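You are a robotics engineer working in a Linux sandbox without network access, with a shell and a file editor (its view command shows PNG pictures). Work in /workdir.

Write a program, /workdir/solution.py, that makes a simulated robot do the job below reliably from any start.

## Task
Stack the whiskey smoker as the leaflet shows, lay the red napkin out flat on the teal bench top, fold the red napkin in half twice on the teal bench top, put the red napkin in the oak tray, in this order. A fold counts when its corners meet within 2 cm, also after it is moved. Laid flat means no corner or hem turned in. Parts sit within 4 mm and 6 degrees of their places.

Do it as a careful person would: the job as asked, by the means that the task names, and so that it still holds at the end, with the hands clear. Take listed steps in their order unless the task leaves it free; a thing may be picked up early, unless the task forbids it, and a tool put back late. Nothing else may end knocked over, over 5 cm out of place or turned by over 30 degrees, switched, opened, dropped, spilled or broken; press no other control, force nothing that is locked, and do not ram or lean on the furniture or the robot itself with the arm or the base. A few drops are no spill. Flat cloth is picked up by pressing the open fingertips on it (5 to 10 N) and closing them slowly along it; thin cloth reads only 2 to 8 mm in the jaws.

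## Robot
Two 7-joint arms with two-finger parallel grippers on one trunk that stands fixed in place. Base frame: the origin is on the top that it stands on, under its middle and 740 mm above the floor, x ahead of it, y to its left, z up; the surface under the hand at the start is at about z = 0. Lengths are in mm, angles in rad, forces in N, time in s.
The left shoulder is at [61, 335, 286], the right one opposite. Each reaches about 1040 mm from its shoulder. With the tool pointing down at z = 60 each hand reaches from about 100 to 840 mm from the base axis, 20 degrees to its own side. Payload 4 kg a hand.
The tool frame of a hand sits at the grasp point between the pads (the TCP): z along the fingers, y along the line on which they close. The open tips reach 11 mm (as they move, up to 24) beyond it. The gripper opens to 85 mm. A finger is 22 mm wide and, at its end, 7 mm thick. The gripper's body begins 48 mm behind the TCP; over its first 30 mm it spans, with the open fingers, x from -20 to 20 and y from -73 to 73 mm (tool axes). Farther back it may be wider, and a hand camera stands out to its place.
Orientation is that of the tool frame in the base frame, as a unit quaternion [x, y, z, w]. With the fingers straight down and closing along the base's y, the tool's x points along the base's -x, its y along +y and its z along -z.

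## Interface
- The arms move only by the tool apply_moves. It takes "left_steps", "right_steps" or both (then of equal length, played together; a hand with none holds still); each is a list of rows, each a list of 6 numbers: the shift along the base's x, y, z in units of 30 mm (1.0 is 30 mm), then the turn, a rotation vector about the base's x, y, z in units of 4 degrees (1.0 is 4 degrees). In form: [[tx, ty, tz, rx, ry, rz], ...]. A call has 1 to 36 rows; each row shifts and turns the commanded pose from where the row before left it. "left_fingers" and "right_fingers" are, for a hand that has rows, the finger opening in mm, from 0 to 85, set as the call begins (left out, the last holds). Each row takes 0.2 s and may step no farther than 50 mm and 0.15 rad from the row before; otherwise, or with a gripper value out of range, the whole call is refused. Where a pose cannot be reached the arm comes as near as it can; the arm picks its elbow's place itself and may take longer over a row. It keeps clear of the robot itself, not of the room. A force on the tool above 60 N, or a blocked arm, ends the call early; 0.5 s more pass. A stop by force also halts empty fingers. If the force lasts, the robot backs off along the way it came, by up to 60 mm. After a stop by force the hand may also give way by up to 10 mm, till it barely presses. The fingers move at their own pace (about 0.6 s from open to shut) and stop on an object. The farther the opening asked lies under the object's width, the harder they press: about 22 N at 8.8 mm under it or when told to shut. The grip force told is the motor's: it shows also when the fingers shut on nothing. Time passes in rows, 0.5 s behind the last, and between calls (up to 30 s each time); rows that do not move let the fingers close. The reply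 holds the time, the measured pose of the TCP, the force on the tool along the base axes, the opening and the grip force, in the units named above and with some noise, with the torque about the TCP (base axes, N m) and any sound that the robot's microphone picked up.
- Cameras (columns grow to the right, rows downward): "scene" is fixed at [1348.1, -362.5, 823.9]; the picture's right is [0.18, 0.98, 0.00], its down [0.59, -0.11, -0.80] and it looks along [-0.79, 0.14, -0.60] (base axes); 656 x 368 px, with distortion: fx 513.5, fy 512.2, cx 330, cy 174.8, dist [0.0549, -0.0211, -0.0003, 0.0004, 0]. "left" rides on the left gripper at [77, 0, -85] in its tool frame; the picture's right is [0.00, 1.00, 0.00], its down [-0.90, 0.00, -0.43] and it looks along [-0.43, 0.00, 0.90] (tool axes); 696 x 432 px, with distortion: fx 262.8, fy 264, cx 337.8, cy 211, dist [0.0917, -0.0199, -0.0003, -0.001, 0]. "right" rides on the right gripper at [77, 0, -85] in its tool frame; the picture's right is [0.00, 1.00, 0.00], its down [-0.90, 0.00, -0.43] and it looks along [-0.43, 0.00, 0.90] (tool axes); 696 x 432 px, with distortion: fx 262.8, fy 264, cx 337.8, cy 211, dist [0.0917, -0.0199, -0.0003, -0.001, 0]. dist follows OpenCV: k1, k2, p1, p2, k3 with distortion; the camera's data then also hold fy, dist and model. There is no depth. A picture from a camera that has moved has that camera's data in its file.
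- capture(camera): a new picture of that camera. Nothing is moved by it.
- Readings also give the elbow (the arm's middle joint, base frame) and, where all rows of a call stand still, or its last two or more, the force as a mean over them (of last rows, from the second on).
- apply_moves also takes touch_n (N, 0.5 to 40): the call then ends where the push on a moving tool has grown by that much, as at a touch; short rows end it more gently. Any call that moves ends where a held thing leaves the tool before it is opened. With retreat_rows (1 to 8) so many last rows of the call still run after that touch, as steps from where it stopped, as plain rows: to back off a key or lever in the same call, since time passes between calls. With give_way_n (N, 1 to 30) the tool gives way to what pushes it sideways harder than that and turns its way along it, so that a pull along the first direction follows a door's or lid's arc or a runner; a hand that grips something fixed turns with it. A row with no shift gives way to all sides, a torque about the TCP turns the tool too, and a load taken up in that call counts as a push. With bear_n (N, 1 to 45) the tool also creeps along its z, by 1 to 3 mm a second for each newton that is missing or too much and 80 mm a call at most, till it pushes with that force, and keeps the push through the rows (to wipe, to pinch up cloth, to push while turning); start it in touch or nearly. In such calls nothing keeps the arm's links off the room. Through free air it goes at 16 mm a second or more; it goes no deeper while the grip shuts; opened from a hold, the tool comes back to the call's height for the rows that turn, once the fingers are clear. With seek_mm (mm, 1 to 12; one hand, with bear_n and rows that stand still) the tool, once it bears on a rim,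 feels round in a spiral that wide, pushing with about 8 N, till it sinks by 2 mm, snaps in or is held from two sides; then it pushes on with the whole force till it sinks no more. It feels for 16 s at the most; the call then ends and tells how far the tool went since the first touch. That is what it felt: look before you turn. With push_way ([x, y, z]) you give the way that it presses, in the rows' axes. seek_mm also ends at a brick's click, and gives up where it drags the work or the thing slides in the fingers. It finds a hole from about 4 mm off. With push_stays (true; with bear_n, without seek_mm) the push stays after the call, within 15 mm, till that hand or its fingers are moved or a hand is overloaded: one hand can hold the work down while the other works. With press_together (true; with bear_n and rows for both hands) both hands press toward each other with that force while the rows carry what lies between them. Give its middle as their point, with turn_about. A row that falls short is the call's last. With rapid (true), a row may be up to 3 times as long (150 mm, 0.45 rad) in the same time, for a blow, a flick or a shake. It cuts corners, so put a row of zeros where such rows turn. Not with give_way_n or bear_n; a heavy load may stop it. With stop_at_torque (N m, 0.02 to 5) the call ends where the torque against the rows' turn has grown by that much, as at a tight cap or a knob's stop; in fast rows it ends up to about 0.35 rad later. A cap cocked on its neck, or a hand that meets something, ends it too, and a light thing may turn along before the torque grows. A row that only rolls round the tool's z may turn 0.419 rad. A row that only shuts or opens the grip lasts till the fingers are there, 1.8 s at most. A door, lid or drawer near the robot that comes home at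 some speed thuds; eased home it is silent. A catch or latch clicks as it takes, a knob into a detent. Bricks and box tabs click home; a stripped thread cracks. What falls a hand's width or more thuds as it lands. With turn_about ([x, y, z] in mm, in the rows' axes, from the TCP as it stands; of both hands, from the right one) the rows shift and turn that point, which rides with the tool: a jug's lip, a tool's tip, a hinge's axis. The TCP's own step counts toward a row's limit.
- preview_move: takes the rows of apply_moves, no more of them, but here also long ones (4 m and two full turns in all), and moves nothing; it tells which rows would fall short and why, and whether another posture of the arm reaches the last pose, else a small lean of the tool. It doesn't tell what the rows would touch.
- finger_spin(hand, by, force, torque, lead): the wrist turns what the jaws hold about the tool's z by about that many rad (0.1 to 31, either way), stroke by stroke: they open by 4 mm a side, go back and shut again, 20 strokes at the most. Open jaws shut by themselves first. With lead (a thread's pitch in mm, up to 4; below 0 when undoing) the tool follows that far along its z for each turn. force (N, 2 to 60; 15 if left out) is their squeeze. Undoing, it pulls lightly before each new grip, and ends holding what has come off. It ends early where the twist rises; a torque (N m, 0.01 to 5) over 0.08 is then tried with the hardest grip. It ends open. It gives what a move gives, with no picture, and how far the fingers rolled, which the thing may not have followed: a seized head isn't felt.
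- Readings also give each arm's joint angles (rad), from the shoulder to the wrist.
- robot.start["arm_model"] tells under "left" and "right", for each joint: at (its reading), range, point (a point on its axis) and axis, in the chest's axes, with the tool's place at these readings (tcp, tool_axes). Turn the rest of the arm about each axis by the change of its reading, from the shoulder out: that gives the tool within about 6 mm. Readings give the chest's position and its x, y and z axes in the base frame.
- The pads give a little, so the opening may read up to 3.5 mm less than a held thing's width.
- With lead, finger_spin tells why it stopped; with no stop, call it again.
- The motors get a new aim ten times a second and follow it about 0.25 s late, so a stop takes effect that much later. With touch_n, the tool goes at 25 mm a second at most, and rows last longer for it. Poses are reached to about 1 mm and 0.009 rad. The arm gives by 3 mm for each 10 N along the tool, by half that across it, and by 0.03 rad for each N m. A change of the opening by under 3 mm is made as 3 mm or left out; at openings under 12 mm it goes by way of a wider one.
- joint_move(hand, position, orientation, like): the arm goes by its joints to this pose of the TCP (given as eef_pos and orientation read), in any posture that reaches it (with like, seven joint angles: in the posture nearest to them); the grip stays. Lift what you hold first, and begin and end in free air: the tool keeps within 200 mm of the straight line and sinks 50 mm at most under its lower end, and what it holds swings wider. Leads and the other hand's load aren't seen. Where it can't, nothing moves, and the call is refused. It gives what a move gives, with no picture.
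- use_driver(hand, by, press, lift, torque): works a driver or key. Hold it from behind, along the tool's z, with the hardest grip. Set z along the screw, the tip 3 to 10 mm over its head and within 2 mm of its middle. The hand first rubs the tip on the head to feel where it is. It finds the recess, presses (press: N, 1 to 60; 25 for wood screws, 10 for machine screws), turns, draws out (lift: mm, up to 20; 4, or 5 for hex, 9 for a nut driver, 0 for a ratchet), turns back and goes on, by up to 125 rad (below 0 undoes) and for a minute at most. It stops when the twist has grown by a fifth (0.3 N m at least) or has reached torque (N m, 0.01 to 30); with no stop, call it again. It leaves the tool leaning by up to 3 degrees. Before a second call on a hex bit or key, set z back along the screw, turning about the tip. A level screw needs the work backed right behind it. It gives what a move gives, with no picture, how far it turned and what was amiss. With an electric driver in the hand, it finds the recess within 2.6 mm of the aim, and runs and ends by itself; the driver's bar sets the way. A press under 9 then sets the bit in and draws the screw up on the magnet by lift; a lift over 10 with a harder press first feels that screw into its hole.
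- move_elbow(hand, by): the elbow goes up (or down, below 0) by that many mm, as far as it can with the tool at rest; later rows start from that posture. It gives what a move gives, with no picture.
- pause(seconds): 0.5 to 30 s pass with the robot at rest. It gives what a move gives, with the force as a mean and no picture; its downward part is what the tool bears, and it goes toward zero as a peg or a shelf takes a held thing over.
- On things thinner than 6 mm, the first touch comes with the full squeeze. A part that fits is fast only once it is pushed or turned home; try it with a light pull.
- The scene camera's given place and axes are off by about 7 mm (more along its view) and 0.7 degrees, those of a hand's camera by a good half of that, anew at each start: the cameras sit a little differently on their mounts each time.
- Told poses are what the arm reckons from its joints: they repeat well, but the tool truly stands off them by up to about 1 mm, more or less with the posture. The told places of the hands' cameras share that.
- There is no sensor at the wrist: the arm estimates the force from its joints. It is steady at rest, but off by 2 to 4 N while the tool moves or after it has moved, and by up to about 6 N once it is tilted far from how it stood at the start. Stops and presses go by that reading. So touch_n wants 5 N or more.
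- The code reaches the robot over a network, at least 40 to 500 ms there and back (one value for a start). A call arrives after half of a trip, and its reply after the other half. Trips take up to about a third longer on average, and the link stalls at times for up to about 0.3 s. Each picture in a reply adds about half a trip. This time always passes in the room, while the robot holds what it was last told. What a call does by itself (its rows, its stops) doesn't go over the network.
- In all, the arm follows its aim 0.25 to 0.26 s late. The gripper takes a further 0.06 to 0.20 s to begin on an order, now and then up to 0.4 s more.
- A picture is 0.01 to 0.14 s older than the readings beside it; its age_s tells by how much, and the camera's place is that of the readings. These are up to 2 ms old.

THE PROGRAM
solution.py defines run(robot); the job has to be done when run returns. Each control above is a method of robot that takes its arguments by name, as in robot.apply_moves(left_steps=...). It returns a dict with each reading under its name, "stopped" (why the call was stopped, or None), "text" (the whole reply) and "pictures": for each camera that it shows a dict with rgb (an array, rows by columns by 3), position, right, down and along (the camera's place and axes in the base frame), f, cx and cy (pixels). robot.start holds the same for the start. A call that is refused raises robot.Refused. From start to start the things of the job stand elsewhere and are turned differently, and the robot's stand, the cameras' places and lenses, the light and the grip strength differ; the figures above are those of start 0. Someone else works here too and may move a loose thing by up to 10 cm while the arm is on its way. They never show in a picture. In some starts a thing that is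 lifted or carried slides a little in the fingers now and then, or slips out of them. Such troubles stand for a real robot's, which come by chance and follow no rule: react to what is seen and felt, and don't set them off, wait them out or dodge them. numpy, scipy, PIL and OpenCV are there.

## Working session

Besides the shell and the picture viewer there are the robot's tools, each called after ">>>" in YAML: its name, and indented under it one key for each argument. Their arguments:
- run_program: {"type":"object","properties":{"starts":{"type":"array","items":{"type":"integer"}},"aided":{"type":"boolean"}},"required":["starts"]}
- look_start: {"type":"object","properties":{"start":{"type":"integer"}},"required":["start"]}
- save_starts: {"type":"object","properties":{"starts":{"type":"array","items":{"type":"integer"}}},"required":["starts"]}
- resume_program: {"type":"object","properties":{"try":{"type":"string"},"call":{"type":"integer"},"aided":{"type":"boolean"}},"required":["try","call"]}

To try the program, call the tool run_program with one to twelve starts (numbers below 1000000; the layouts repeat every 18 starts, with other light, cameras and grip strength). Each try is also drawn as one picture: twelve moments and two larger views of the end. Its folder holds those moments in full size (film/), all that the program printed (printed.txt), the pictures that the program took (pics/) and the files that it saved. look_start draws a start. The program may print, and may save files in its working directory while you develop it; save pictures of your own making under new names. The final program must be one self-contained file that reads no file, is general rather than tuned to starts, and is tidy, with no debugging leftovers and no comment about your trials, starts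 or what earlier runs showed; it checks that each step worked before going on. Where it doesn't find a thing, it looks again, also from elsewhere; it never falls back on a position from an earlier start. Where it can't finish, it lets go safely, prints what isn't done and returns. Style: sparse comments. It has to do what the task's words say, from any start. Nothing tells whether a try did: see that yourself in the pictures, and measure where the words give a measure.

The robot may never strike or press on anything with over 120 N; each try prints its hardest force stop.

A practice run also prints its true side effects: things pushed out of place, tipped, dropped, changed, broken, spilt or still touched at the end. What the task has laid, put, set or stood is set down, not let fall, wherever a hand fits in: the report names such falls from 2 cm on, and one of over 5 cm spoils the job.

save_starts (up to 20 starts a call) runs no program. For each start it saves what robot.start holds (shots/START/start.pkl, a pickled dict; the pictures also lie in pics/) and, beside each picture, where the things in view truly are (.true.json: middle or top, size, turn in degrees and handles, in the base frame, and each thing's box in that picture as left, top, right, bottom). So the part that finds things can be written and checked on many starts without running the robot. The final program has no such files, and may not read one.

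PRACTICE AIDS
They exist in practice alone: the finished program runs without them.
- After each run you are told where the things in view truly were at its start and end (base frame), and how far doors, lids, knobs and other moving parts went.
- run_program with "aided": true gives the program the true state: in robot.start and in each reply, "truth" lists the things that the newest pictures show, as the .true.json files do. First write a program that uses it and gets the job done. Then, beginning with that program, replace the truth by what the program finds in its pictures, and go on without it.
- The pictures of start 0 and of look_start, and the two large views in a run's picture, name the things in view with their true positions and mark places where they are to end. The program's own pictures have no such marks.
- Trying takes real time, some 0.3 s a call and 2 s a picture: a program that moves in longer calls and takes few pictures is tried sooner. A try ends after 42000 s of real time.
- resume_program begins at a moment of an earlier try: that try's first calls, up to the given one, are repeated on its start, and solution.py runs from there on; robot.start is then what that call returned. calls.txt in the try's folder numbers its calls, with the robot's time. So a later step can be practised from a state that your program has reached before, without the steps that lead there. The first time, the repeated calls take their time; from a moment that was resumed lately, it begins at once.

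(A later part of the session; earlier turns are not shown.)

```bash
cd /workdir; ls; ls src dev; wc -l src/*; cat dev/build.sh; cat dev/hooks.py
```

```text
__pycache__
dev
pics
runs
shots
solution.py
src
start0
view
dev:
L.sh
M019.pkl
build.sh
e1.py
e10.py
e11.py
e12.py
e13.py
e14.py
e2.py
e3.py
e4.py
e5.py
e6.py
e7.py
e8.py
e9.py
hooks.py
lib0.py
m.py
mont.py
off.py
raw.py
room.py
show.py
src_old1
t1.py
t2.py
t3.py
t4.py
t5.py
t6.py
t7.py
t8.py
v.py
x1.py
x10.py
x11.py
x2.py
x3.py
x4.py
x5.py
x6.py
x7.py
x8.py
x9.py
xlib.py

src:
a_core.py
b_parts.py
c_arms.py
d_stack.py
e_cloth.py
f_napkin.py
g_fold.py
  209 src/a_core.py
  127 src/b_parts.py
  134 src/c_arms.py
  339 src/d_stack.py
   89 src/e_cloth.py
  248 src/f_napkin.py
  178 src/g_fold.py
 1324 total
#!/bin/bash
# build.sh xN [setup run] : dev build
cd /workdir; cat src/[a-z]_*.py dev/xlib.py dev/$1.py dev/hooks.py > solution.py
if [ -n "$2" ]; then python3 - $2 >> solution.py <<'P'
import sys, pickle, numpy as np
d = pickle.load(open(f'/workdir/runs/{sys.argv[1]}/setup.pkl', 'rb'))
def plain(x):
    if isinstance(x, dict): return {k: plain(v) for k, v in x.items()}
    if isinstance(x, (tuple, list)): return [plain(v) for v in x]
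    return np.asarray(x).tolist()
print('SETUP =', plain(d))
P
fi
python3 -m py_compile solution.py && echo built


import pickle, time, traceback, sys, os
_log = open('log.txt', 'w', buffering=1)
def log(*a):
    print(*[np.round(x, 1).tolist() if isinstance(x, (np.ndarray, tuple)) else round(float(x), 2) if isinstance(x, (float, np.floating)) else x for x in a], file=_log)
_A = []
_count = [0]
class Counting:
    def __init__(s, r): s._r = r; s.start = r.start; s.Refused = r.Refused; s.truth = r.start.get('truth', [])
    def __getattr__(s, n):
        f = getattr(s._r, n)
        def g(**k):
            _count[0] += 1
            out = f(**k)
            if out.get('pictures'): s.truth = out.get('truth', [])
            if n != 'capture':
                a = _A[0] if _A else None
                if a is not None and n != 'preview_move':
                    keep = a.state; a.state = out
                    hs = [h for h in HANDS if h + '_steps' in k or k.get('hand') == h]
                    log(' #%d t%.0f' % (_count[0], out['time']), ' '.join('%s(%.1f %.1f %.1f h%.0f p%.0f r%.0f) w%.1f g%.0f Fz%.0f' % (h[0], *a.pose(h), out[h + '_width'], out[h + '_gripper_force'], out[h + '_ft_force'][2]) for h in hs), {x: k[x] for x in k if x in ('touch_n', 'bear_n', 'seek_mm')} or '', (out['stopped'] or '')[8:70])
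                    if 'seek_mm' in k: log(out['text'][:400])
                    a.state = keep
            return out
        return g
_init = Arms.__init__
def _i(s, r): _init(s, r); _A.append(s)
Arms.__init__ = _i
_look = Arms.look
_n = [0]
def _l(s, hand):
    v = _look(s, hand); _n[0] += 1; v.index = _n[0]
    d = dict(v.picture); d['rgb'] = cv2.imencode('.png', d['rgb'])[1]
    pickle.dump(dict(picture=d, tcp=v.tcp, quat=v.rotation.as_quat(), width=s.width(hand), frame=(s.frame.origin[:2], s.frame.yaw), mount=s.mount[hand], truth=s.robot.truth, hand=hand), open('v%03d.pkl' % _n[0], 'wb'))
    log('  look', hand, 'v%03d' % _n[0], sys._getframe(1).f_code.co_name)
    return v
Arms.look = _l
_across = Arms.look_across
def _la(s):
    v = _across(s); _n[0] += 1; v.index = _n[0]
    d = dict(v.picture); d['rgb'] = cv2.imencode('.png', d['rgb'])[1]
    pickle.dump(dict(picture=d, frame=(s.frame.origin[:2], s.frame.yaw), truth=s.robot.truth, hand='scene'), open('v%03d.pkl' % _n[0], 'wb'))
    log('  look scene v%03d' % _n[0]); nap()
    return v
Arms.look_across = _la
def nap():
    a = _A[0]
    for t in a.robot.truth:
        if t['name'] == 'red napkin':
            c = a.frame.from_base(t['own_corners'])
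            log('  NAP', np.round(c).astype(int).tolist(), 'open', t.get('lies_open'), 'top', t.get('top_z'))
            return c
_ci = Cloth.__init__
def _c(s, view, *a, **k):
    _ci(s, view, *a, **k)
    log('  cloth v%03d area %.2f whole %d' % (getattr(view, 'index', 0), s.area / SIDE ** 2, s.whole), ' '.join('(%.0f %.0f f%.1f)' % (*c.place, c.flaw) for c in s.corners)); nap()
Cloth.__init__ = _c
def trace(cls, *names):
    for name in names:
        def make(f, name):
            def g(s, *a, **k):
                log('>', name, *[x.name if isinstance(x, Part) else x for x in a if not isinstance(x, (View, list, dict, Cloth, Corner, Fold))])
                r = f(s, *a, **k)
                if r is not None: log('<', name, r if isinstance(r, (np.ndarray, bool, str, float, int)) else '')
                return r
            return g
        setattr(cls, name, make(getattr(cls, name), name))
trace(Stacker, 'add', 'pick', 'search', 'measure_top', 'set_down', 'make_room')
trace(Napkin, 'overview', 'pinch', 'release')
trace(Spreader, 'hanging_length', 'take_by_tail', 'take_by_hem', 'spread', 'lay_down', 'lay_flat', 'smooth')
trace(Folder, 'lift_layers', 'fold', 'stow')
_fm = fit_mount
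def fit_mount(*a, **k):
    r = _fm(*a, **k); log('mount', r[0], 'err', r[2]); return r
_run = run
def run(robot):
    try:
        _run(Counting(robot))
    except Exception:
        log(traceback.format_exc()); print(traceback.format_exc()[-150:])
def save_setup(arms, bench):
    pickle.dump(dict(mount=arms.mount, frame=(arms.frame.origin[:2], arms.frame.yaw), places={p.name: v for p, v in bench.places.items()}, front=bench.front, tray=bench.tray, back=bench.back, stacked=len(bench.stacked)), open('setup.pkl', 'wb'))
def restore(robot):
    arms = Arms.__new__(Arms); _A.append(arms); S = SETUP
    arms.robot, arms.state, arms.frame = robot, robot.start, Frame(*S['frame'])
    arms.mount = {h: np.array(m) for h, m in S['mount'].items()}
    arms.shoulders = {'left': np.array([61, 335, 286.]), 'right': np.array([61, -335, 286.])}
    bench = Bench(arms); bench.places = {p: np.array(S['places'][p.name]) for p in PARTS}
    bench.front, bench.tray, bench.back = S['front'], np.array(S['tray']), np.array(S['back'])
    bench.stacked = list(PARTS[:S.get('stacked', 1)])
    save_setup(arms, bench)
    return arms, bench
def truth_corners(arms, hand='right'):
    v = arms.look(hand)
    for t in arms.robot.truth:
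        if t['name'] == 'red napkin': return arms.frame.from_base(t['own_corners']), t
    arms.look_across()
    for t in arms.robot.truth:
        if t['name'] == 'red napkin': return arms.frame.from_base(t['own_corners']), t
```

```bash
cd /workdir; cat src/a_core.py src/c_arms.py
```

```text
"""Stack the whiskey smoker, lay the napkin flat, fold it twice and put it in the tray.

Work is planned in bench coordinates (mm): u along the bench's front edge, v toward
that edge, z up. A hand's heading is where its camera looks: 0 along +v, 90 along +u.
"""
from collections import namedtuple
from itertools import permutations, product

import cv2
import numpy as np
from scipy import ndimage
from scipy.optimize import least_squares
from scipy.spatial.distance import cdist
from scipy.spatial.transform import Rotation

TRAY_SIDE, TRAY_RIM, TRAY_FLOOR = 245, 25, 6
SIDE, HALF = 340, 170
HAND_LENGTH, WRIST_REACH = 310, (265, 718)
HANDS = ('left', 'right')
MIRROR = {'left': -1, 'right': 1}
DOWN = Rotation.from_quat([0, 1, 0, 0])
Pose = namedtuple('Pose', 'u v z heading pitch roll', defaults=(0.0, 0.0))


class Failed(Exception):
    pass


def norm(a):
    return np.linalg.norm(a, axis=-1)


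def unit(a):
    return a / np.maximum(norm(a), 1e-9)[..., None]


def cross(a, b):
    return a[..., 0] * b[..., 1] - a[..., 1] * b[..., 0]


def way(heading):
    return np.stack([np.sin(np.radians(heading)), np.cos(np.radians(heading))], -1)


def heading_of(d):
    return np.degrees(np.arctan2(d[0], d[1]))


def wrap(angle):
    return (angle + 180) % 360 - 180


def at_height(uv, z):
    uv = np.asarray(uv, float)
    return np.concatenate([uv, np.broadcast_to(z, uv.shape[:-1])[..., None]], -1)


def tip_reach(opening):
    """How far the fingertips stand beyond the TCP."""
    return np.sqrt(57.15 ** 2 - (opening / 2 - 5.3) ** 2) - 32.4


class Frame:
    def __init__(self, origin=(0, 0), yaw=0.0):
        self.origin, self.yaw = at_height(origin, 0), yaw
        c, s = np.cos(np.radians(yaw)), np.sin(np.radians(yaw))
        self.axes = np.array([[-s, c, 0], [c, s, 0], [0, 0, 1]])

    def to_base(self, p):
        return np.asarray(p, float) @ self.axes + self.origin

    def from_base(self, p):
        return (np.asarray(p, float) - self.origin) @ self.axes.T

    def rotation(self, pose):
        return Rotation.from_euler('ZYX', [self.yaw + pose.heading, pose.pitch, pose.roll], degrees=True) * DOWN


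class Grid:
    """A raster over the bench: columns along u, rows along v."""

    def __init__(self, low, high, step):
        self.low, self.step = np.array(low, float), step
        self.uv = np.stack(np.meshgrid(np.arange(low[0], high[0], step), np.arange(low[1], high[1], step)), -1)
        self.shape = self.uv.shape[:2]

    def place(self, pixel):
        return self.low + np.asarray(pixel, float) * self.step

    def read(self, image, uv):
        return sample(image, (np.asarray(uv) - self.low) / self.step)

    def shifted(self, image, offset):
        move = np.float32([[1, 0, -offset[0] / self.step], [0, 1, -offset[1] / self.step]])
        return cv2.warpAffine(np.float32(image), move, self.shape[::-1])

    def disc(self, radius):
        n = 2 * int(round(radius / self.step)) + 1
        return cv2.getStructuringElement(cv2.MORPH_ELLIPSE, (n, n))

    def grow(self, mask, radius):
        return (cv2.dilate if radius > 0 else cv2.erode)(np.uint8(mask), self.disc(abs(radius))) > 0

    def ring_mean(self, image, inner, outer):
        n = int(outer / self.step) + 1
        r = np.hypot(*np.mgrid[-n:n + 1, -n:n + 1]) * self.step
        kernel = np.float32((r >= inner) & (r <= outer))
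        return cv2.filter2D(np.float32(image), -1, kernel / kernel.sum(), borderType=cv2.BORDER_CONSTANT)


def sample(image, pixels, method=cv2.INTER_LINEAR):
    pixels = np.float32(np.clip(pixels, -9, 9999))
    flat = pixels.reshape(-1, pixels.shape[-2] if pixels.ndim > 1 else 1, 2)
    out = cv2.remap(np.float32(image), flat[..., 0], flat[..., 1], method)
    return out.reshape(pixels.shape[:-1] + image.shape[2:])


def largest(mask):
    labels, n = ndimage.label(mask)
    if n == 0:
        return np.zeros(mask.shape, bool)
    return labels == 1 + np.argmax(np.bincount(labels.ravel())[1:])


def outline(mask):
    found = cv2.findContours(np.uint8(mask), cv2.RETR_EXTERNAL, cv2.CHAIN_APPROX_NONE)[0]
    return max(found, key=len)[:, 0]


class View:
    def __init__(self, picture, frame):
        self.picture, self.frame = picture, frame
        self.rgb = np.float32(picture['rgb']) + 6
        self.free = np.ones(self.rgb.shape[:2], np.uint8)
        self.lens = np.array([[picture['f'], 0, picture['cx']], [0, picture['fy'], picture['cy']], [0, 0, 1.0]])
        self.position = np.array(picture['position'])
        self.axes = np.array([picture[k] for k in ('right', 'down', 'along')])

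    @property
    def eye(self):
        return self.frame.from_base(self.position)

    def project(self, points):
        d = (self.frame.to_base(points) - self.position) @ self.axes.T
        x, y = np.moveaxis(d[..., :2] / np.maximum(d[..., 2:], 1e-3), -1, 0)
        k1, k2, p1, p2, k3 = self.picture['dist']
        r2 = np.minimum(x * x + y * y, 3.0)
        s = 1 + r2 * (k1 + r2 * (k2 + r2 * k3))
        x, y = x * s + 2 * p1 * x * y + p2 * (r2 + 2 * x * x), y * s + p1 * (r2 + 2 * y * y) + 2 * p2 * x * y
        return np.stack([x, y], -1) * self.lens.diagonal()[:2] + self.lens[:2, 2]

    def hit(self, pixels, z):
        """Where the rays of these pixels meet the level z."""
        xy = cv2.undistortPoints(np.float64(pixels).reshape(-1, 1, 2), self.lens, np.float64(self.picture['dist']))
        rays = at_height(xy[:, 0], 1) @ self.axes @ self.frame.axes.T
        eye = self.eye
        return (eye[:2] + rays[:, :2] * ((z - eye[2]) / rays[:, 2])[:, None]).reshape(np.shape(pixels))

    def colours(self, uv, z):
        """Colours at these places, and whether the camera has a free view of them."""
        pixels = self.project(at_height(uv, z))
        return np.maximum(sample(self.rgb, pixels, cv2.INTER_CUBIC), 1), sample(self.free, pixels) > 0.99


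class HandView(View):
    """A picture of a hand's camera, without the fingers and with the error of its mount taken out."""

    def __init__(self, picture, frame, tcp, rotation, opening, mount):
        super().__init__(picture, frame)
        self.tcp, self.rotation = np.array(tcp), rotation
        self.remount(mount)
        tip, half = tip_reach(opening), opening / 2
        for side in (-1, 1):
            finger = [(x, side * y, z) for x, y, z in (
                (13, half - 2, tip + 2), (13, half + 9, tip + 2), (-13, half - 2, tip + 2), (-13, half + 9, tip + 2),
                (-13, half - 2, tip - 40), (15, half + 16, tip - 38))]
            link = [(x, side * y, z) for x in (-20, 21) for y, z in (
                (half - 2, tip - 36), (half + 26, tip - 38), (76, -62), (0, -52), (0, -75))]
            for points in (finger, link):
                pixels = self.project(frame.from_base(self.tcp + rotation.apply(points)))
                cv2.fillConvexPoly(self.free, cv2.convexHull(np.int32(np.clip(pixels, -3000, 3000))), 0)
        self.free = cv2.erode(self.free, np.ones((11, 11), np.uint8), borderValue=0)

    def remount(self, mount):
        self.position = self.picture['position'] + self.rotation.apply(mount[:3])
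        turn = Rotation.from_rotvec(self.rotation.apply(np.radians(mount[3:])))
        self.axes = turn.apply([self.picture[k] for k in ('right', 'down', 'along')])


def greenness(rgb):
    return (rgb[..., 1] - rgb[..., 0]) / (rgb[..., 1] + rgb[..., 0])


def yellowness(rgb):
    return (rgb[..., 1] - rgb[..., 2]) / (rgb[..., 1] + rgb[..., 2])


def tints(rgb, seen):
    """Greenness and yellowness, both counted from the bench top's."""
    rgb = cv2.GaussianBlur(rgb, (0, 0), 0.8)
    green, yellow = greenness(rgb), yellowness(rgb)
    top = seen & (green > 0.04) & (yellow < 0.15)
    if top.sum() < 50:
        return green - 0.12, yellow - 0.06
    return green - np.percentile(green[top], 35), yellow - np.median(yellow[top])


def is_teal(green, yellow):
    return (green > -0.06) & (yellow < 0.09)


class Arms:
    """Moves and looks, in bench coordinates."""

    def __init__(self, robot):
        self.robot, self.state, self.frame = robot, robot.start, Frame()
        self.mount = {hand: np.zeros(6) for hand in HANDS}
        chest = np.array(robot.start['chest position'])
        self.shoulders = {hand: chest + robot.start['arm_model'][hand]['point'][1] for hand in HANDS}

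    def shoulder(self, hand):
        return self.frame.from_base(self.shoulders[hand])[:2]

    def outward(self, hand, uv):
        return heading_of(np.asarray(uv) - self.shoulder(hand))

    def unwound(self, hand, pose):
        """The wrist cannot turn through the heading that points straight away from the shoulder."""
        outward = self.outward(hand, pose[:2])
        return pose._replace(heading=outward + (pose.heading - outward) % 360)

    def can_head(self, hand, uv, heading, margin=25):
        return abs(wrap(heading - self.outward(hand, uv))) > margin

    def attitude(self, hand, pose):
        """The tool's rotation at a pose, leaning as far as it takes to keep the wrist within reach."""
        rotation = self.frame.rotation(pose)
        arm, tool = self.frame.to_base(pose[:3]) - self.shoulders[hand], rotation.apply([0, 0, 1])
        cosines = (arm @ arm + HAND_LENGTH ** 2 - np.square(WRIST_REACH)) / (2 * norm(arm) * HAND_LENGTH)
        angle = np.arccos(unit(arm) @ tool)
        excess = angle - np.clip(angle, *np.arccos(np.clip(cosines, -1, 1)))
        return Rotation.from_rotvec(unit(np.cross(tool, arm)) * excess) * rotation

    def rotation(self, hand):
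        return Rotation.from_quat(self.state[hand + '_orientation'])

    def pose(self, hand):
        yaw, pitch, roll = (self.rotation(hand) * DOWN.inv()).as_euler('ZYX', degrees=True)
        pose = Pose(*self.frame.from_base(self.state[hand + '_eef_pos']), yaw - self.frame.yaw, pitch, roll)
        pose = self.unwound(hand, pose)
        wound = np.degrees(self.state[hand + '_joint angles'][6]) * MIRROR[hand]
        slip = wound + 180 - (pose.heading - self.outward(hand, pose[:2]))
        return pose._replace(heading=pose.heading + 360 * round(slip / 360))

    def width(self, hand):
        return self.state[hand + '_width']

    def look(self, hand):
        picture = self.robot.capture(camera=hand)['pictures'][hand]
        return HandView(picture, self.frame, self.state[hand + '_eef_pos'], self.rotation(hand), self.width(hand),
                        self.mount[hand])

    def look_across(self):
        return View(self.robot.capture(camera='scene')['pictures']['scene'], self.frame)

    def play(self, rows, fingers=None, **options):
        for first in range(0, len(next(iter(rows.values()))), 36):
            steps = {hand + '_steps': np.array(rows[hand][first:first + 36], float).tolist() for hand in rows}
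            steps.update({hand + '_fingers': float(w) for hand, w in (fingers or {}).items() if first == 0})
            self.state = self.robot.apply_moves(**steps, **options)
            if self.state['stopped']:
                break
        return self.state['stopped']

    def row(self, *shift):
        return np.r_[np.array(shift) @ self.frame.axes / 30, 0, 0, 0]

    def rest(self, hands, rows=2, opening=None, **options):
        fingers = None if opening is None else {hand: opening for hand in hands}
        return self.play({hand: np.zeros((rows, 6)) for hand in hands}, fingers, **options)

    def glide(self, paths, speed=45, fingers=None, settle=0, **options):
        """Both hands pass through their poses in step. Returns why they were stopped, if they were."""
        now = {hand: self.pose(hand) for hand in paths}
        turned = {hand: self.rotation(hand) for hand in paths}
        rows = {hand: [] for hand in paths}
        for i in range(max(map(len, paths.values()))):
            aims = {hand: self.unwound(hand, path[min(i, len(path) - 1)]) for hand, path in paths.items()}
            spans = {hand: np.subtract(aims[hand], now[hand]) for hand in paths}
            count = int(max(max(norm(s[:3]) / speed, norm(s[3:]) / 8) for s in spans.values())) + 1
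            for hand, span in spans.items():
                shift = span[:3] @ self.frame.axes / count
                for k in range(1, count + 1):
                    rotation = self.attitude(hand, Pose(*(now[hand] + span * k / count)))
                    turn = (rotation * turned[hand].inv()).as_rotvec(degrees=True)
                    turn *= min(1, 8.5 / max(norm(turn), 1e-9))
                    turned[hand] = Rotation.from_rotvec(turn, degrees=True) * turned[hand]
                    rows[hand].append(np.r_[shift / 30, turn / 4])
            now = aims
        return self.play({hand: rows[hand] + [np.zeros(6)] * settle for hand in rows}, fingers, **options)

    def miss(self, hand, pose):
        turn = (self.attitude(hand, pose) * self.rotation(hand).inv()).magnitude()
        return max(norm(np.subtract(self.pose(hand)[:3], pose[:3])), np.degrees(turn) / 2)

    def move(self, speed=45, fingers=None, within=3.0, **paths):
        """Glides and makes sure of the arrival. Returns False where a held thing left the fingers."""
        paths = {hand: [path] if isinstance(path, Pose) else list(path) for hand, path in paths.items()}
        for _ in range(4):
            stopped = self.glide(paths, speed, fingers, settle=int(within < 2))
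            if stopped and 'left the tool' in stopped:
                return False
            if stopped:
                raise Failed('an arm was stopped on its way: ' + stopped)
            paths, fingers = {hand: path[-1:] for hand, path in paths.items()}, None
            if all(self.miss(hand, path[0]) <= within for hand, path in paths.items()):
                return True
        if any(self.miss(hand, path[0]) > 12 for hand, path in paths.items()):
            raise Failed('a pose is out of reach')
        return True

    def raised(self, hand, z):
        pose = self.pose(hand)
        return pose._replace(z=max(z, pose.z))

    def travel(self, height, fingers=None, **poses):
        """Up to that height, across, and down to the poses."""
        return self.move(fingers=fingers, **{hand: [self.raised(hand, height), pose._replace(z=max(height, pose.z)), pose]
                                             for hand, pose in poses.items()})

    def take_posture(self, hand, pose):
        """Goes to a pose with the elbow up and the wrist unwound."""
        pose = self.unwound(hand, pose)
        outward = self.outward(hand, pose[:2])
        swing, wrist = np.radians([outward + self.frame.yaw, pose.heading - outward - 180]) * MIRROR[hand]
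        try:
            self.state = self.robot.joint_move(
                hand=hand, position=self.frame.to_base(pose[:3]).tolist(),
                orientation=self.frame.rotation(pose).as_quat().tolist(),
                like=[float(swing), 0.5, 0.0, 1.1, 0.0, 1.5, float(wrist)])
        except self.robot.Refused:
            self.move(**{hand: pose})
            self.state = self.robot.move_elbow(hand=hand, by=200)
```

```bash
cd /workdir; cat src/b_parts.py src/d_stack.py
```

```text
# An edge is a circle on top of a wall; seat is the height of the part's foot in the stack.
Edge = namedtuple('Edge', 'kind radius top bottom')
Part = namedtuple('Part', 'name radius height seat grip_width grip_tips edges')
COASTER = Part('slate coaster', 58, 18, 0, 0, 0, (Edge('rim', 58, 16, 0), Edge('hole', 28.2, 18, 18)))
GLASS = Part('tasting glass', 30, 66, 11, 58, 30, (Edge('ring', 28, 66, 66),))
CHIMNEY = Part('smoker chimney', 31, 36, 69, 42, 18,
               (Edge('hole', 12.5, 36, 36), Edge('rim', 21, 36, 36), Edge('rim', 31, 14, 8)))
BASKET = Part('chip basket', 15, 24, 91, 30, 15.5, (Edge('rim', 15, 24, 24),))
LID = Part('smoker lid', 22, 32, 105, 18, 20, (Edge('rim', 9, 32, 32), Edge('rim', 22, 15, 0)))
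PARTS = (COASTER, GLASS, CHIMNEY, BASKET, LID)


def spot_part(view, part, grid):
    """The likeliest place of a part that stands on the bench, and how well it fits (0 to 1)."""
    rgb, seen = view.colours(grid.uv, {GLASS: 66, BASKET: 24}.get(part, 16))
    green, yellow = tints(rgb, seen)
    teal = is_teal(green, yellow) & seen
    r = part.radius
    if part is GLASS:
        light = np.log(cv2.GaussianBlur(rgb[..., 0], (0, 0), 0.6))
        ridge = [grid.shifted(light, d * 28) - np.maximum(grid.shifted(light, d * 22), grid.shifted(light, d * 34))
                 for d in way(np.arange(0, 360, 15))]
        score = np.mean(np.clip(np.array(ridge) / 0.05, -0.5, 1), 0)
        score *= (grid.ring_mean(teal, 36, 48) > 0.5) & (grid.ring_mean(seen & (green > -0.14), 0, 24) > 0.85)
    else:
        if part is COASTER:
            own = (green > -0.24) & (yellow < 0.025)
        else:
            own = (green > -0.42) & (yellow > (-0.04 if part is BASKET else 0.035))
        own &= seen & ~teal
        score = grid.ring_mean(own, 0.45 * r, 0.9 * r) + grid.ring_mean(teal, r + 4, r + 11) - 1
        if part is BASKET:
            score -= grid.ring_mean(~teal, r + 2, r + 6)
    best = np.unravel_index(np.argmax(score), grid.shape)
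    return grid.uv[best], score[best]


def edge_strength(view, centre, edge, heights, directions, offsets):
    """Strength of an edge along each direction, at each offset from its radius."""
    span = 2.6 if edge.kind == 'ring' else 0.7
    radii = edge.radius + offsets[:, None] + np.array([-span, 0, span])
    rgb, seen = view.colours(centre + directions[:, None] * radii.ravel()[:, None], heights[:, None])
    inner, middle, outer = np.moveaxis(np.log(rgb).reshape(len(directions), len(offsets), 3, 3), 2, 0)
    step = outer - inner
    if edge.kind == 'ring':
        strength = (middle - (inner + outer) / 2 - 0.25 * np.abs(step))[..., 0]
    elif edge.kind == 'hole':
        strength = step.mean(-1)
    else:
        strength = norm(step @ np.array([[1.5, -1.5, 0], [0, 0.7, -0.7], [0.25, 0.1, 0]]).T)
    return strength * seen.all(1)[:, None]


def fit_part(view, part, guess, foot=0.0, reach=6.0, scales=(1.0,)):
    """The exact place of a part near guess, and the share of its edges that agree."""
    around = way(np.arange(0, 360, 5))
    centre, eye = np.array(guess, float), view.eye
    for span, step in ((reach, 0.5), (2.0, 0.25)):
        offsets = np.arange(-1.5 * span - 6, 1.5 * span + 6.01, 0.25)
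        rays, radii, strengths = [], [], []
        for edge in part.edges:
            points = centre + around * edge.radius
            heights = foot + np.where(((eye[:2] - points) * around).sum(1) > 0, edge.bottom, edge.top)
            shown = np.ones(len(around), bool)
            for other in part.edges:
                if other.top > edge.top + 3:
                    rise = (foot + other.top - heights) / (eye[2] - heights)
                    shown &= norm(points + (eye[:2] - points) * rise[:, None] - centre) > other.radius + 2
            rays.append(around[shown])
            radii.append(np.full(shown.sum(), edge.radius))
            strengths.append(edge_strength(view, centre, edge, heights[shown], around[shown], offsets))
        rays, radii, strengths = np.concatenate(rays), np.concatenate(radii), np.concatenate(strengths)
        rows = np.arange(len(rays))
        votes = strengths / (np.abs(strengths).max(1, keepdims=True) + 0.04)
        shifts = Grid((-span, -span), (span + 0.01, span + 0.01), step).uv.reshape(-1, 2)
        trials = np.concatenate([at_height(shifts, scale - 1) for scale in scales])
        slopes = np.c_[rays, radii]
        index = np.int32(np.round((trials @ slopes.T - offsets[0]) / 0.25))
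        best = trials[np.argmax(votes[rows, index].sum(1))]
        start, centre = centre, centre + best[:2]
    peaks = np.where(np.abs(offsets - (slopes @ best)[:, None]) <= 1.5, strengths, -1).argmax(1)
    before, top, after = (strengths[rows, peaks + k] for k in (-1, 0, 1))
    good = (top > 0.025) & (top >= before) & (top >= after)
    if good.sum() < 12:
        return centre, 0.0
    found = offsets[peaks] + 0.125 * (before - after) / np.minimum(before - 2 * top + after, -1e-6)
    fit = least_squares(lambda x: np.r_[slopes[good] @ x - found[good], 10 * (x[2] - best[2])], best,
                        loss='cauchy', f_scale=0.4)
    return start + fit.x[:2], np.sum(np.abs(fit.fun[:-1]) < 0.8) / len(rays)


def fit_mount(views, places, known=False):
    """The error of a camera's mount (mm and degrees, tool axes), from parts seen from several sides."""
    mount = np.zeros(6)
    parts = list(places)
    centres = np.array([places[p] for p in parts])
    for rough in (True, False):
        sights = []
        for view in views:
            view.remount(mount)
            for i, part in enumerate(parts):
                if norm(view.eye[:2] - centres[i]) < 1.1 * (view.eye[2] - part.height):
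                    if rough:
                        around = Grid(centres[i] - part.radius - 50, centres[i] + part.radius + 50, 2.0)
                        guess, score = spot_part(view, part, around)
                        if score < 0.55 or norm(guess - centres[i]) > 35:
                            continue
                        centre, share = fit_part(view, part, guess, reach=10, scales=np.arange(0.92, 1.09, 0.02))
                    else:
                        centre, share = fit_part(view, part, centres[i], reach=3)
                    if share > 0.5:
                        sights.append((view, i, view.project(at_height(centre, part.height))))

        def misses(x):
            for view in views:
                view.remount(x[:6])
            found = x[6:].reshape(-1, 2)
            off = [(view.hit(pixel, parts[i].height) - found[i]) * 200 / (view.eye[2] - parts[i].height + 50)
                   for view, i, pixel in sights]
            return np.r_[np.ravel(off), x[:3] / 25, x[3:6] / 2, (found - centres).ravel() / (2 if known else 200)]

        fit = least_squares(misses, np.r_[mount, centres.ravel()], loss='soft_l1', f_scale=0.3, x_scale='jac')
        mount, centres = fit.x[:6], fit.x[6:].reshape(-1, 2)
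    error = np.percentile(np.abs(fit.fun[:2 * len(sights)]), 80) if len(sights) >= 4 else np.inf
    return mount, dict(zip(parts, centres)), error


def is_red(green, yellow):
    return (green < -0.3) & (yellow < 0.06 - 0.15 * green - 0.05)


def find_front_edge(views, frame):
    """The bench's long edge beyond the work, as a frame whose v = 0 lies on it."""
    grid = Grid((-1000, -200), (700, 1100), 3.0)
    teal, other = np.zeros((2,) + grid.shape, bool)
    for view in views:
        rgb, seen = view.colours(grid.uv, 0)
        mask = is_teal(*tints(rgb, seen))
        teal |= seen & mask
        other |= seen & ~mask
    top = largest(grid.grow(grid.grow(teal, -9), 9))
    points = outline(top)
    corners = grid.place(cv2.approxPolyDP(cv2.convexHull(points), 4, True)[:, 0])
    points = grid.place(points[grid.grow(other & ~teal, 6)[points[:, 1], points[:, 0]]])
    middle, best = grid.uv[top].mean(0), np.zeros((0, 2))
    for a, b in zip(corners, np.roll(corners, 1, 0)):
        normal = unit(np.array([b[1] - a[1], a[0] - b[0]]))
        on_edge = points[np.abs((points - a) @ normal) < 12]
        if ((a - middle) @ normal) * (middle @ normal) > 0 and len(on_edge) > len(best):
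            best = on_edge
    if len(best) < 100:
        return None
    line = cv2.fitLine(np.float32(best), cv2.DIST_HUBER, 0, 0.01, 0.01).ravel()
    normal = np.array([line[1], -line[0]]) * np.sign((line[2:] - middle) @ [line[1], -line[0]])
    return Frame(frame.to_base(at_height(line[2:] + 1.5 * normal, 0))[:2], frame.yaw + heading_of(normal))


def find_tray(view, grid):
    """Corners of the tray's rim."""
    rgb, seen = view.colours(grid.uv, TRAY_RIM)
    green, yellow = tints(rgb, seen)
    wood = seen & ~is_teal(green, yellow) & ~is_red(green, yellow) & (yellow > 0.0)
    labels, count = ndimage.label(ndimage.binary_fill_holes(grid.grow(grid.grow(wood, -4), 4)))
    for i in 1 + np.nonzero(np.bincount(labels.ravel())[1:] * grid.step ** 2 > 0.6 * TRAY_SIDE ** 2)[0]:
        box = cv2.minAreaRect(np.float32(grid.uv[grid.grow(grid.grow(labels == i, -30), 30)]))
        if np.all(np.abs(np.array(box[1]) - TRAY_SIDE) < 20):
            return np.float64(cv2.boxPoints((box[0], (TRAY_SIDE, TRAY_SIDE), box[2])))
    return None


def hand_shape(opening):
    """Points on the outside of the gripper and its camera, in tool axes."""
    tip, half = tip_reach(opening), opening / 2
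    points = [(x * a, y * b, z) for a in (-1, 0, 1) for b in (-1, 1) for x, y, z in (
        (11, half + 8, tip), (12, half + 15, tip - 36), (20, max(half + 31, 55), -30), (20, max(half + 31, 62), -70))]
    points += [(*d * 47, z) for d in way(np.arange(0, 360, 30)) for z in (-78, -140, -220)]
    points += [(x, y, z) for x in (60, 82, 105) for y in (-30, 0, 30) for z in (-66, -110)]
    return np.array(points, float)


class Bench:
    """What stands where."""

    def __init__(self, arms):
        self.arms = arms
        self.places, self.stacked = {}, [COASTER]
        self.front = self.tray = self.back = None

    def hand_points(self, pose, opening):
        frame = self.arms.frame
        return pose[:3] + frame.rotation(pose).apply(hand_shape(opening)) @ frame.axes.T

    def room(self, pose, opening, skip=()):
        """The least gap between a hand at this pose and the parts and the leaflet."""
        points = self.hand_points(pose, opening)
        gap = np.min(points[:, 1] - np.interp(points[:, 0], *self.back) + 0.45 * points[:, 2])
        for part in PARTS:
            if part not in skip:
                stacked = part in self.stacked
                beside = norm(points[:, :2] - self.places[COASTER if stacked else part]) - part.radius
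                gap = min(gap, np.maximum(beside, points[:, 2] - part.height - part.seat * stacked).min())
        return gap

    def is_tray(self, uv, margin=0):
        return np.all((uv > self.tray.min(0) - margin) & (uv < self.tray.max(0) + margin), -1)

    def is_top(self, uv, margin=0):
        """Whether these places are on the bench top, clear of the tray and the front edge."""
        return ~self.is_tray(uv, margin) & (uv[..., 1] < self.front - margin)

    def find_back(self, view):
        """For each u, how far forward the leaflet and other tall things stand."""
        grid = Grid((-600, -500), (170, -60), 2.0)
        rgb, seen = view.colours(grid.uv, 0)
        green, yellow = tints(rgb, seen)
        taken = seen & ~is_teal(green, yellow) & ~grid.grow(largest(seen & is_red(green, yellow)), 14)
        for part, place in self.places.items():
            for z in (0, part.height / 2, part.height):
                taken &= norm(grid.uv - view.hit(view.project(at_height(place, z)), 0)) > part.radius + 10
        taken = grid.grow(largest(grid.grow(taken, -8)), 12) & taken
        reach = np.where(taken, grid.uv[..., 1], -500).max(0)
        self.back = grid.uv[0, :, 0], ndimage.maximum_filter1d(reach, 11)

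    def survey(self):
        arms = self.arms
        arms.glide({hand: [arms.raised(hand, 380)] for hand in HANDS}, fingers=dict(left=85, right=85))
        arms.take_posture('left', Pose(80, 300, 400, 45))
        arms.take_posture('right', Pose(-290, 590, 400, 45))
        grid = Grid((-750, 150), (250, 950), 2.0)
        views, best = [], {}
        for pose in (Pose(-290, 590, 400, 45), Pose(-300, 520, 380, 45, 12), Pose(-400, 600, 380, 45, 5),
                     Pose(-200, 620, 360, 45), Pose(-300, 450, 380, 45, 12)):
            arms.move(right=pose)
            views.append(arms.look('right'))
            for part in PARTS:
                place, score = spot_part(views[-1], part, grid)
                share = fit_part(views[-1], part, place, reach=10, scales=(0.96, 1, 1.04))[1]
                if score > 0.55 and share > 0.3 and score > best.get(part, 0):
                    self.places[part], best[part] = place, score
            if len(self.places) == len(PARTS) and len(views) > 1:
                break
        else:
            raise Failed('not found: ' + ', '.join(part.name for part in PARTS if part not in self.places))
        self.calibrate(views[0])
        views[1].remount(arms.mount['right'])
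        self.settle_frame(views[0])
        views[1].frame = arms.frame
        self.find_back(views[1])

    def calibrate(self, overview):
        arms = self.arms
        views = [overview]
        for attempt in range(3):
            at = self.places[COASTER]
            for heading, z in ((70, 230), (70, 130), (170, 130), (260, 130)):
                arms.move(right=Pose(*at, z + 15 * attempt, arms.outward('right', at) + heading))
                views.append(arms.look('right'))
            mount, places, error = fit_mount(views, self.places)
            if error < 0.45:
                break
            arms.travel(300, right=Pose(*at, 380, arms.outward('right', at) + 180))
            views = [arms.look('right')]
            for part in PARTS:
                self.places[part] = spot_part(views[0], part, Grid(self.places[part] - 200, self.places[part] + 200, 2.0))[0]
        else:
            raise Failed('the right camera could not be calibrated')
        arms.mount['right'], self.places = mount, places
        overview.remount(mount)
        at = places[COASTER]
        toward = unit(arms.shoulder('left') - at)
        aside = at - 200 * toward + 170 * unit(arms.shoulder('right') - at)
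        arms.travel(340, right=Pose(*aside, 340, arms.outward('right', aside) + 180))
        short = max(norm(arms.shoulder('left') - at) - 770, 0)
        for attempt in range(3):
            views = []
            for gap, z, turn, pitch in ((150, 220, -70, 0), (110, 280, 0, 20), (90, 130, 0, 15), (150, 200, 60, 0)):
                spot = at + toward * (gap + short + 15 * attempt)
                arms.move(left=Pose(*spot, z, heading_of(toward) + turn, pitch))
                views.append(arms.look('left'))
            mount, _, error = fit_mount(views, places, known=True)
            if error < 1.0:
                break
            for part in PARTS:
                place, score = spot_part(views[1], part, Grid(places[part] - 170, places[part] + 170, 2.0))
                if score > 0.55 and norm(place - places[part]) > 25:
                    places[part] = place
        else:
            raise Failed('the left camera could not be calibrated')
        arms.mount['left'] = mount

    def settle_frame(self, overview):
        """Finds the front edge and the tray, and puts the origin where the napkin will lie flat."""
        arms, old = self.arms, self.arms.frame
        for shift in ((0, 0), (-60, 60), (60, 30)):
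            arms.travel(330, left=Pose(110 + shift[0], 270 + shift[1], 400, 45, 5))
            view = arms.look('left')
            frame = find_front_edge([overview, view], old)
            if frame is not None:
                view.frame = frame
                tray = find_tray(view, Grid((-700, -600), (900, -8), 2.0))
                view.frame = old
                if tray is not None:
                    break
        else:
            raise Failed('the bench or the tray was not found')
        origin = np.array([tray[:, 0].min() - 28 - HALF, -HALF - 22])
        arms.frame = Frame(frame.to_base(at_height(origin, 0))[:2], frame.yaw)
        self.tray, self.front = tray - origin, -origin[1]
        self.places = {part: arms.frame.from_base(old.to_base(at_height(place, 0)))[:2]
                       for part, place in self.places.items()}


class Stacker:
    hand = 'right'

    def __init__(self, arms, bench):
        self.arms, self.bench = arms, bench

    def stance(self, part, uv, foot, prefer=None):
        """The pose that grips a part there with the most room around the hand."""
        arms = self.arms
        outward = arms.outward(self.hand, uv)
        pitch = np.degrees(np.arcsin(np.clip((norm(uv - arms.shoulder(self.hand)) - 630) / 310, 0, 0.4)))
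        if prefer is not None:
            pitch = prefer.pitch
        z = foot + part.grip_tips + tip_reach(part.grip_width) * np.cos(np.radians(pitch)) + 0.19 * pitch
        skip = [part] + (self.bench.stacked if foot else [])
        poses = [Pose(*uv, z, outward + 180 + turn, pitch) for turn in range(-120, 121, 15)]
        return max(poses, key=lambda pose: min(self.bench.room(pose, self.opening(part), skip), 18)
                   - abs(pose.heading - outward - 180) / (30 if pitch < 3 else 8))

    @staticmethod
    def opening(part):
        return min(part.grip_width + 22, 85)

    def search(self, part):
        """Looks for a loose part from higher up, and from several sides if need be."""
        arms, last = self.arms, self.bench.places[part]
        for turn, z in ((180, 300), (90, 380), (270, 380)):
            spot = last + unit(arms.shoulder(self.hand) - last) * max(0, norm(last - arms.shoulder(self.hand)) - 560)
            arms.travel(200, right=Pose(*spot, z, arms.outward(self.hand, spot) + turn, 8), fingers={self.hand: 85})
            view = arms.look(self.hand)
            grid = Grid(last - z, last + z, 2.0)
            place, score = spot_part(view, part, grid)
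            place, share = fit_part(view, part, place, reach=10)
            if score > 0.55 and share > 0.45:
                self.bench.places[part] = place
                return
        raise Failed(f'the {part.name} was not found')

    def measure_top(self, pitch, as_seat=False):
        """Where the stack's uppermost part has its axis. The seat round the basket is the chimney's."""
        arms, bench = self.arms, self.bench
        top = bench.stacked[-1]
        shape = CHIMNEY._replace(edges=CHIMNEY.edges[1:]) if as_seat and top is BASKET else top
        for attempt in range(3):
            at = bench.places[COASTER]
            heading = arms.outward(self.hand, at) + 180 + (0, 50, -50)[attempt]
            arms.travel(top.seat + top.height + 70, right=Pose(*at, top.seat + top.height + 75, heading, pitch))
            view = arms.look(self.hand)
            base, share = fit_part(view, COASTER._replace(edges=COASTER.edges[:1]), at, reach=8)
            if share > 0.35:
                centre, share = fit_part(view, shape, base, shape.seat, reach=5)
                bench.places[COASTER] = base
                if share > 0.45:
                    return centre
            else:
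                self.search(COASTER)
        return None

    def pick(self, part):
        arms, bench = self.arms, self.bench
        clear = max(p.height + p.seat * (p in bench.stacked) for p in PARTS) + 50
        for _ in range(5):
            pose = self.stance(part, bench.places[part], 0)
            arms.travel(clear, right=pose._replace(z=part.height + 65), fingers={self.hand: self.opening(part)})
            place, share = fit_part(arms.look(self.hand), part, bench.places[part])
            if share < 0.5:
                self.search(part)
                continue
            bench.places[part] = place
            pose = pose._replace(u=place[0], v=place[1])
            arms.move(right=pose._replace(z=part.height + 32))
            if arms.glide({self.hand: [pose]}, 10, touch_n=9) and arms.pose(self.hand).z > pose.z + 3:
                continue
            arms.move(right=pose, within=1.3)
            arms.rest([self.hand], 3, max(part.grip_width - 12, 0))
            if abs(arms.width(self.hand) - part.grip_width) < 4:
                held = arms.pose(self.hand)
                along = way(held.heading)
                return held, along * ((place - held[:2]) @ along)
            arms.rest([self.hand], 2, self.opening(part))
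        raise Failed(f'the {part.name} could not be picked up')

    def set_down(self, pose, entry):
        """Lowers the held part; where it lands on a rim up to entry higher, feels for the seat. True if it is seated."""
        arms = self.arms
        if not arms.move(right=pose._replace(z=pose.z + entry + 6), within=1.0):
            return False
        for _ in range(3):
            stopped = arms.glide({self.hand: [pose._replace(z=pose.z - 6)]}, 4, touch_n=7)
            if not stopped or arms.pose(self.hand).z < pose.z + 2.5:
                break
            if entry and arms.pose(self.hand).z < pose.z + entry + 4:
                arms.rest([self.hand], 2, bear_n=8, seek_mm=5, push_way=[0, 0, -1])
                break
        return -5 < arms.pose(self.hand).z - pose.z < 2.5

    def make_room(self):
        """Slides the coaster, by the glass in it, out of the napkin's way."""
        arms, bench = self.arms, self.bench
        at, pose = bench.places[COASTER], arms.pose(self.hand)
        loose = [p for p in PARTS if p not in bench.stacked and p is not GLASS]
        best, best_cost = at, np.inf
        for aim in Grid((-HALF - 190, -80), (-HALF - 110, bench.front - 72), 8.0).uv.reshape(-1, 2):
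            line = np.linspace(at, aim, 20)[4:]
            gap = min(norm(line - bench.places[p]).min() - p.radius - COASTER.radius for p in loose)
            stay = min(norm(aim - bench.places[p]) - p.radius - COASTER.radius for p in loose)
            cost = 0.2 * norm(aim - at) + max(aim[0] + HALF + 160, 0) + 20 * max(10 - gap, 0) + max(45 - stay, 0)
            if cost < best_cost:
                best, best_cost = aim, cost
        if at[0] > -HALF - 135:
            shift = best - at
            arms.glide({self.hand: [pose._replace(u=pose.u + shift[0], v=pose.v + shift[1], z=pose.z + 0.5)]}, 10)
            back = unit(shift) * 1.5
            pose = arms.pose(self.hand)
            arms.move(right=pose._replace(u=pose.u - back[0], v=pose.v - back[1]))
            bench.places[COASTER] = np.array(arms.pose(self.hand)[:2])

    def holds(self, part):
        return self.arms.width(self.hand) > part.grip_width - 4

    def add(self, part):
        arms, bench = self.arms, self.bench
        under = bench.stacked[-1]
        entry = under.seat + under.height - part.seat
        for _ in range(5):
            aim = self.measure_top(self.stance(part, bench.places[part], 0).pitch, as_seat=True)
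            if aim is None:
                raise Failed(f'the {under.name} is not in its place')
            held, offset = self.pick(part)
            pose = self.stance(part, aim, part.seat, held)
            offset = way(pose.heading) * (offset @ way(held.heading))
            pose = pose._replace(u=aim[0] - offset[0], v=aim[1] - offset[1], z=held.z + part.seat)
            height = held.z + max(part.seat + entry + 14, 50)
            if arms.travel(height, right=pose._replace(z=height)) and self.holds(part) and self.set_down(pose, entry):
                if part is GLASS:
                    self.make_room()
                arms.rest([self.hand], 2, self.opening(part))
                bench.stacked.append(part)
                centre = self.measure_top(0)
                if centre is not None and norm(centre - bench.places[COASTER]) < (4.5 if part is BASKET else 3.2):
                    return
                bench.stacked.pop()
            elif self.holds(part) and arms.travel(height, right=held._replace(z=held.z + 25)):
                arms.glide({self.hand: [held._replace(z=held.z - 6)]}, 5, touch_n=7)
                arms.rest([self.hand], 2, self.opening(part))
                continue
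            self.search(part)
        raise Failed(f'the {part.name} could not be seated')

    def run(self):
        for part in PARTS[1:]:
            self.add(part)
```

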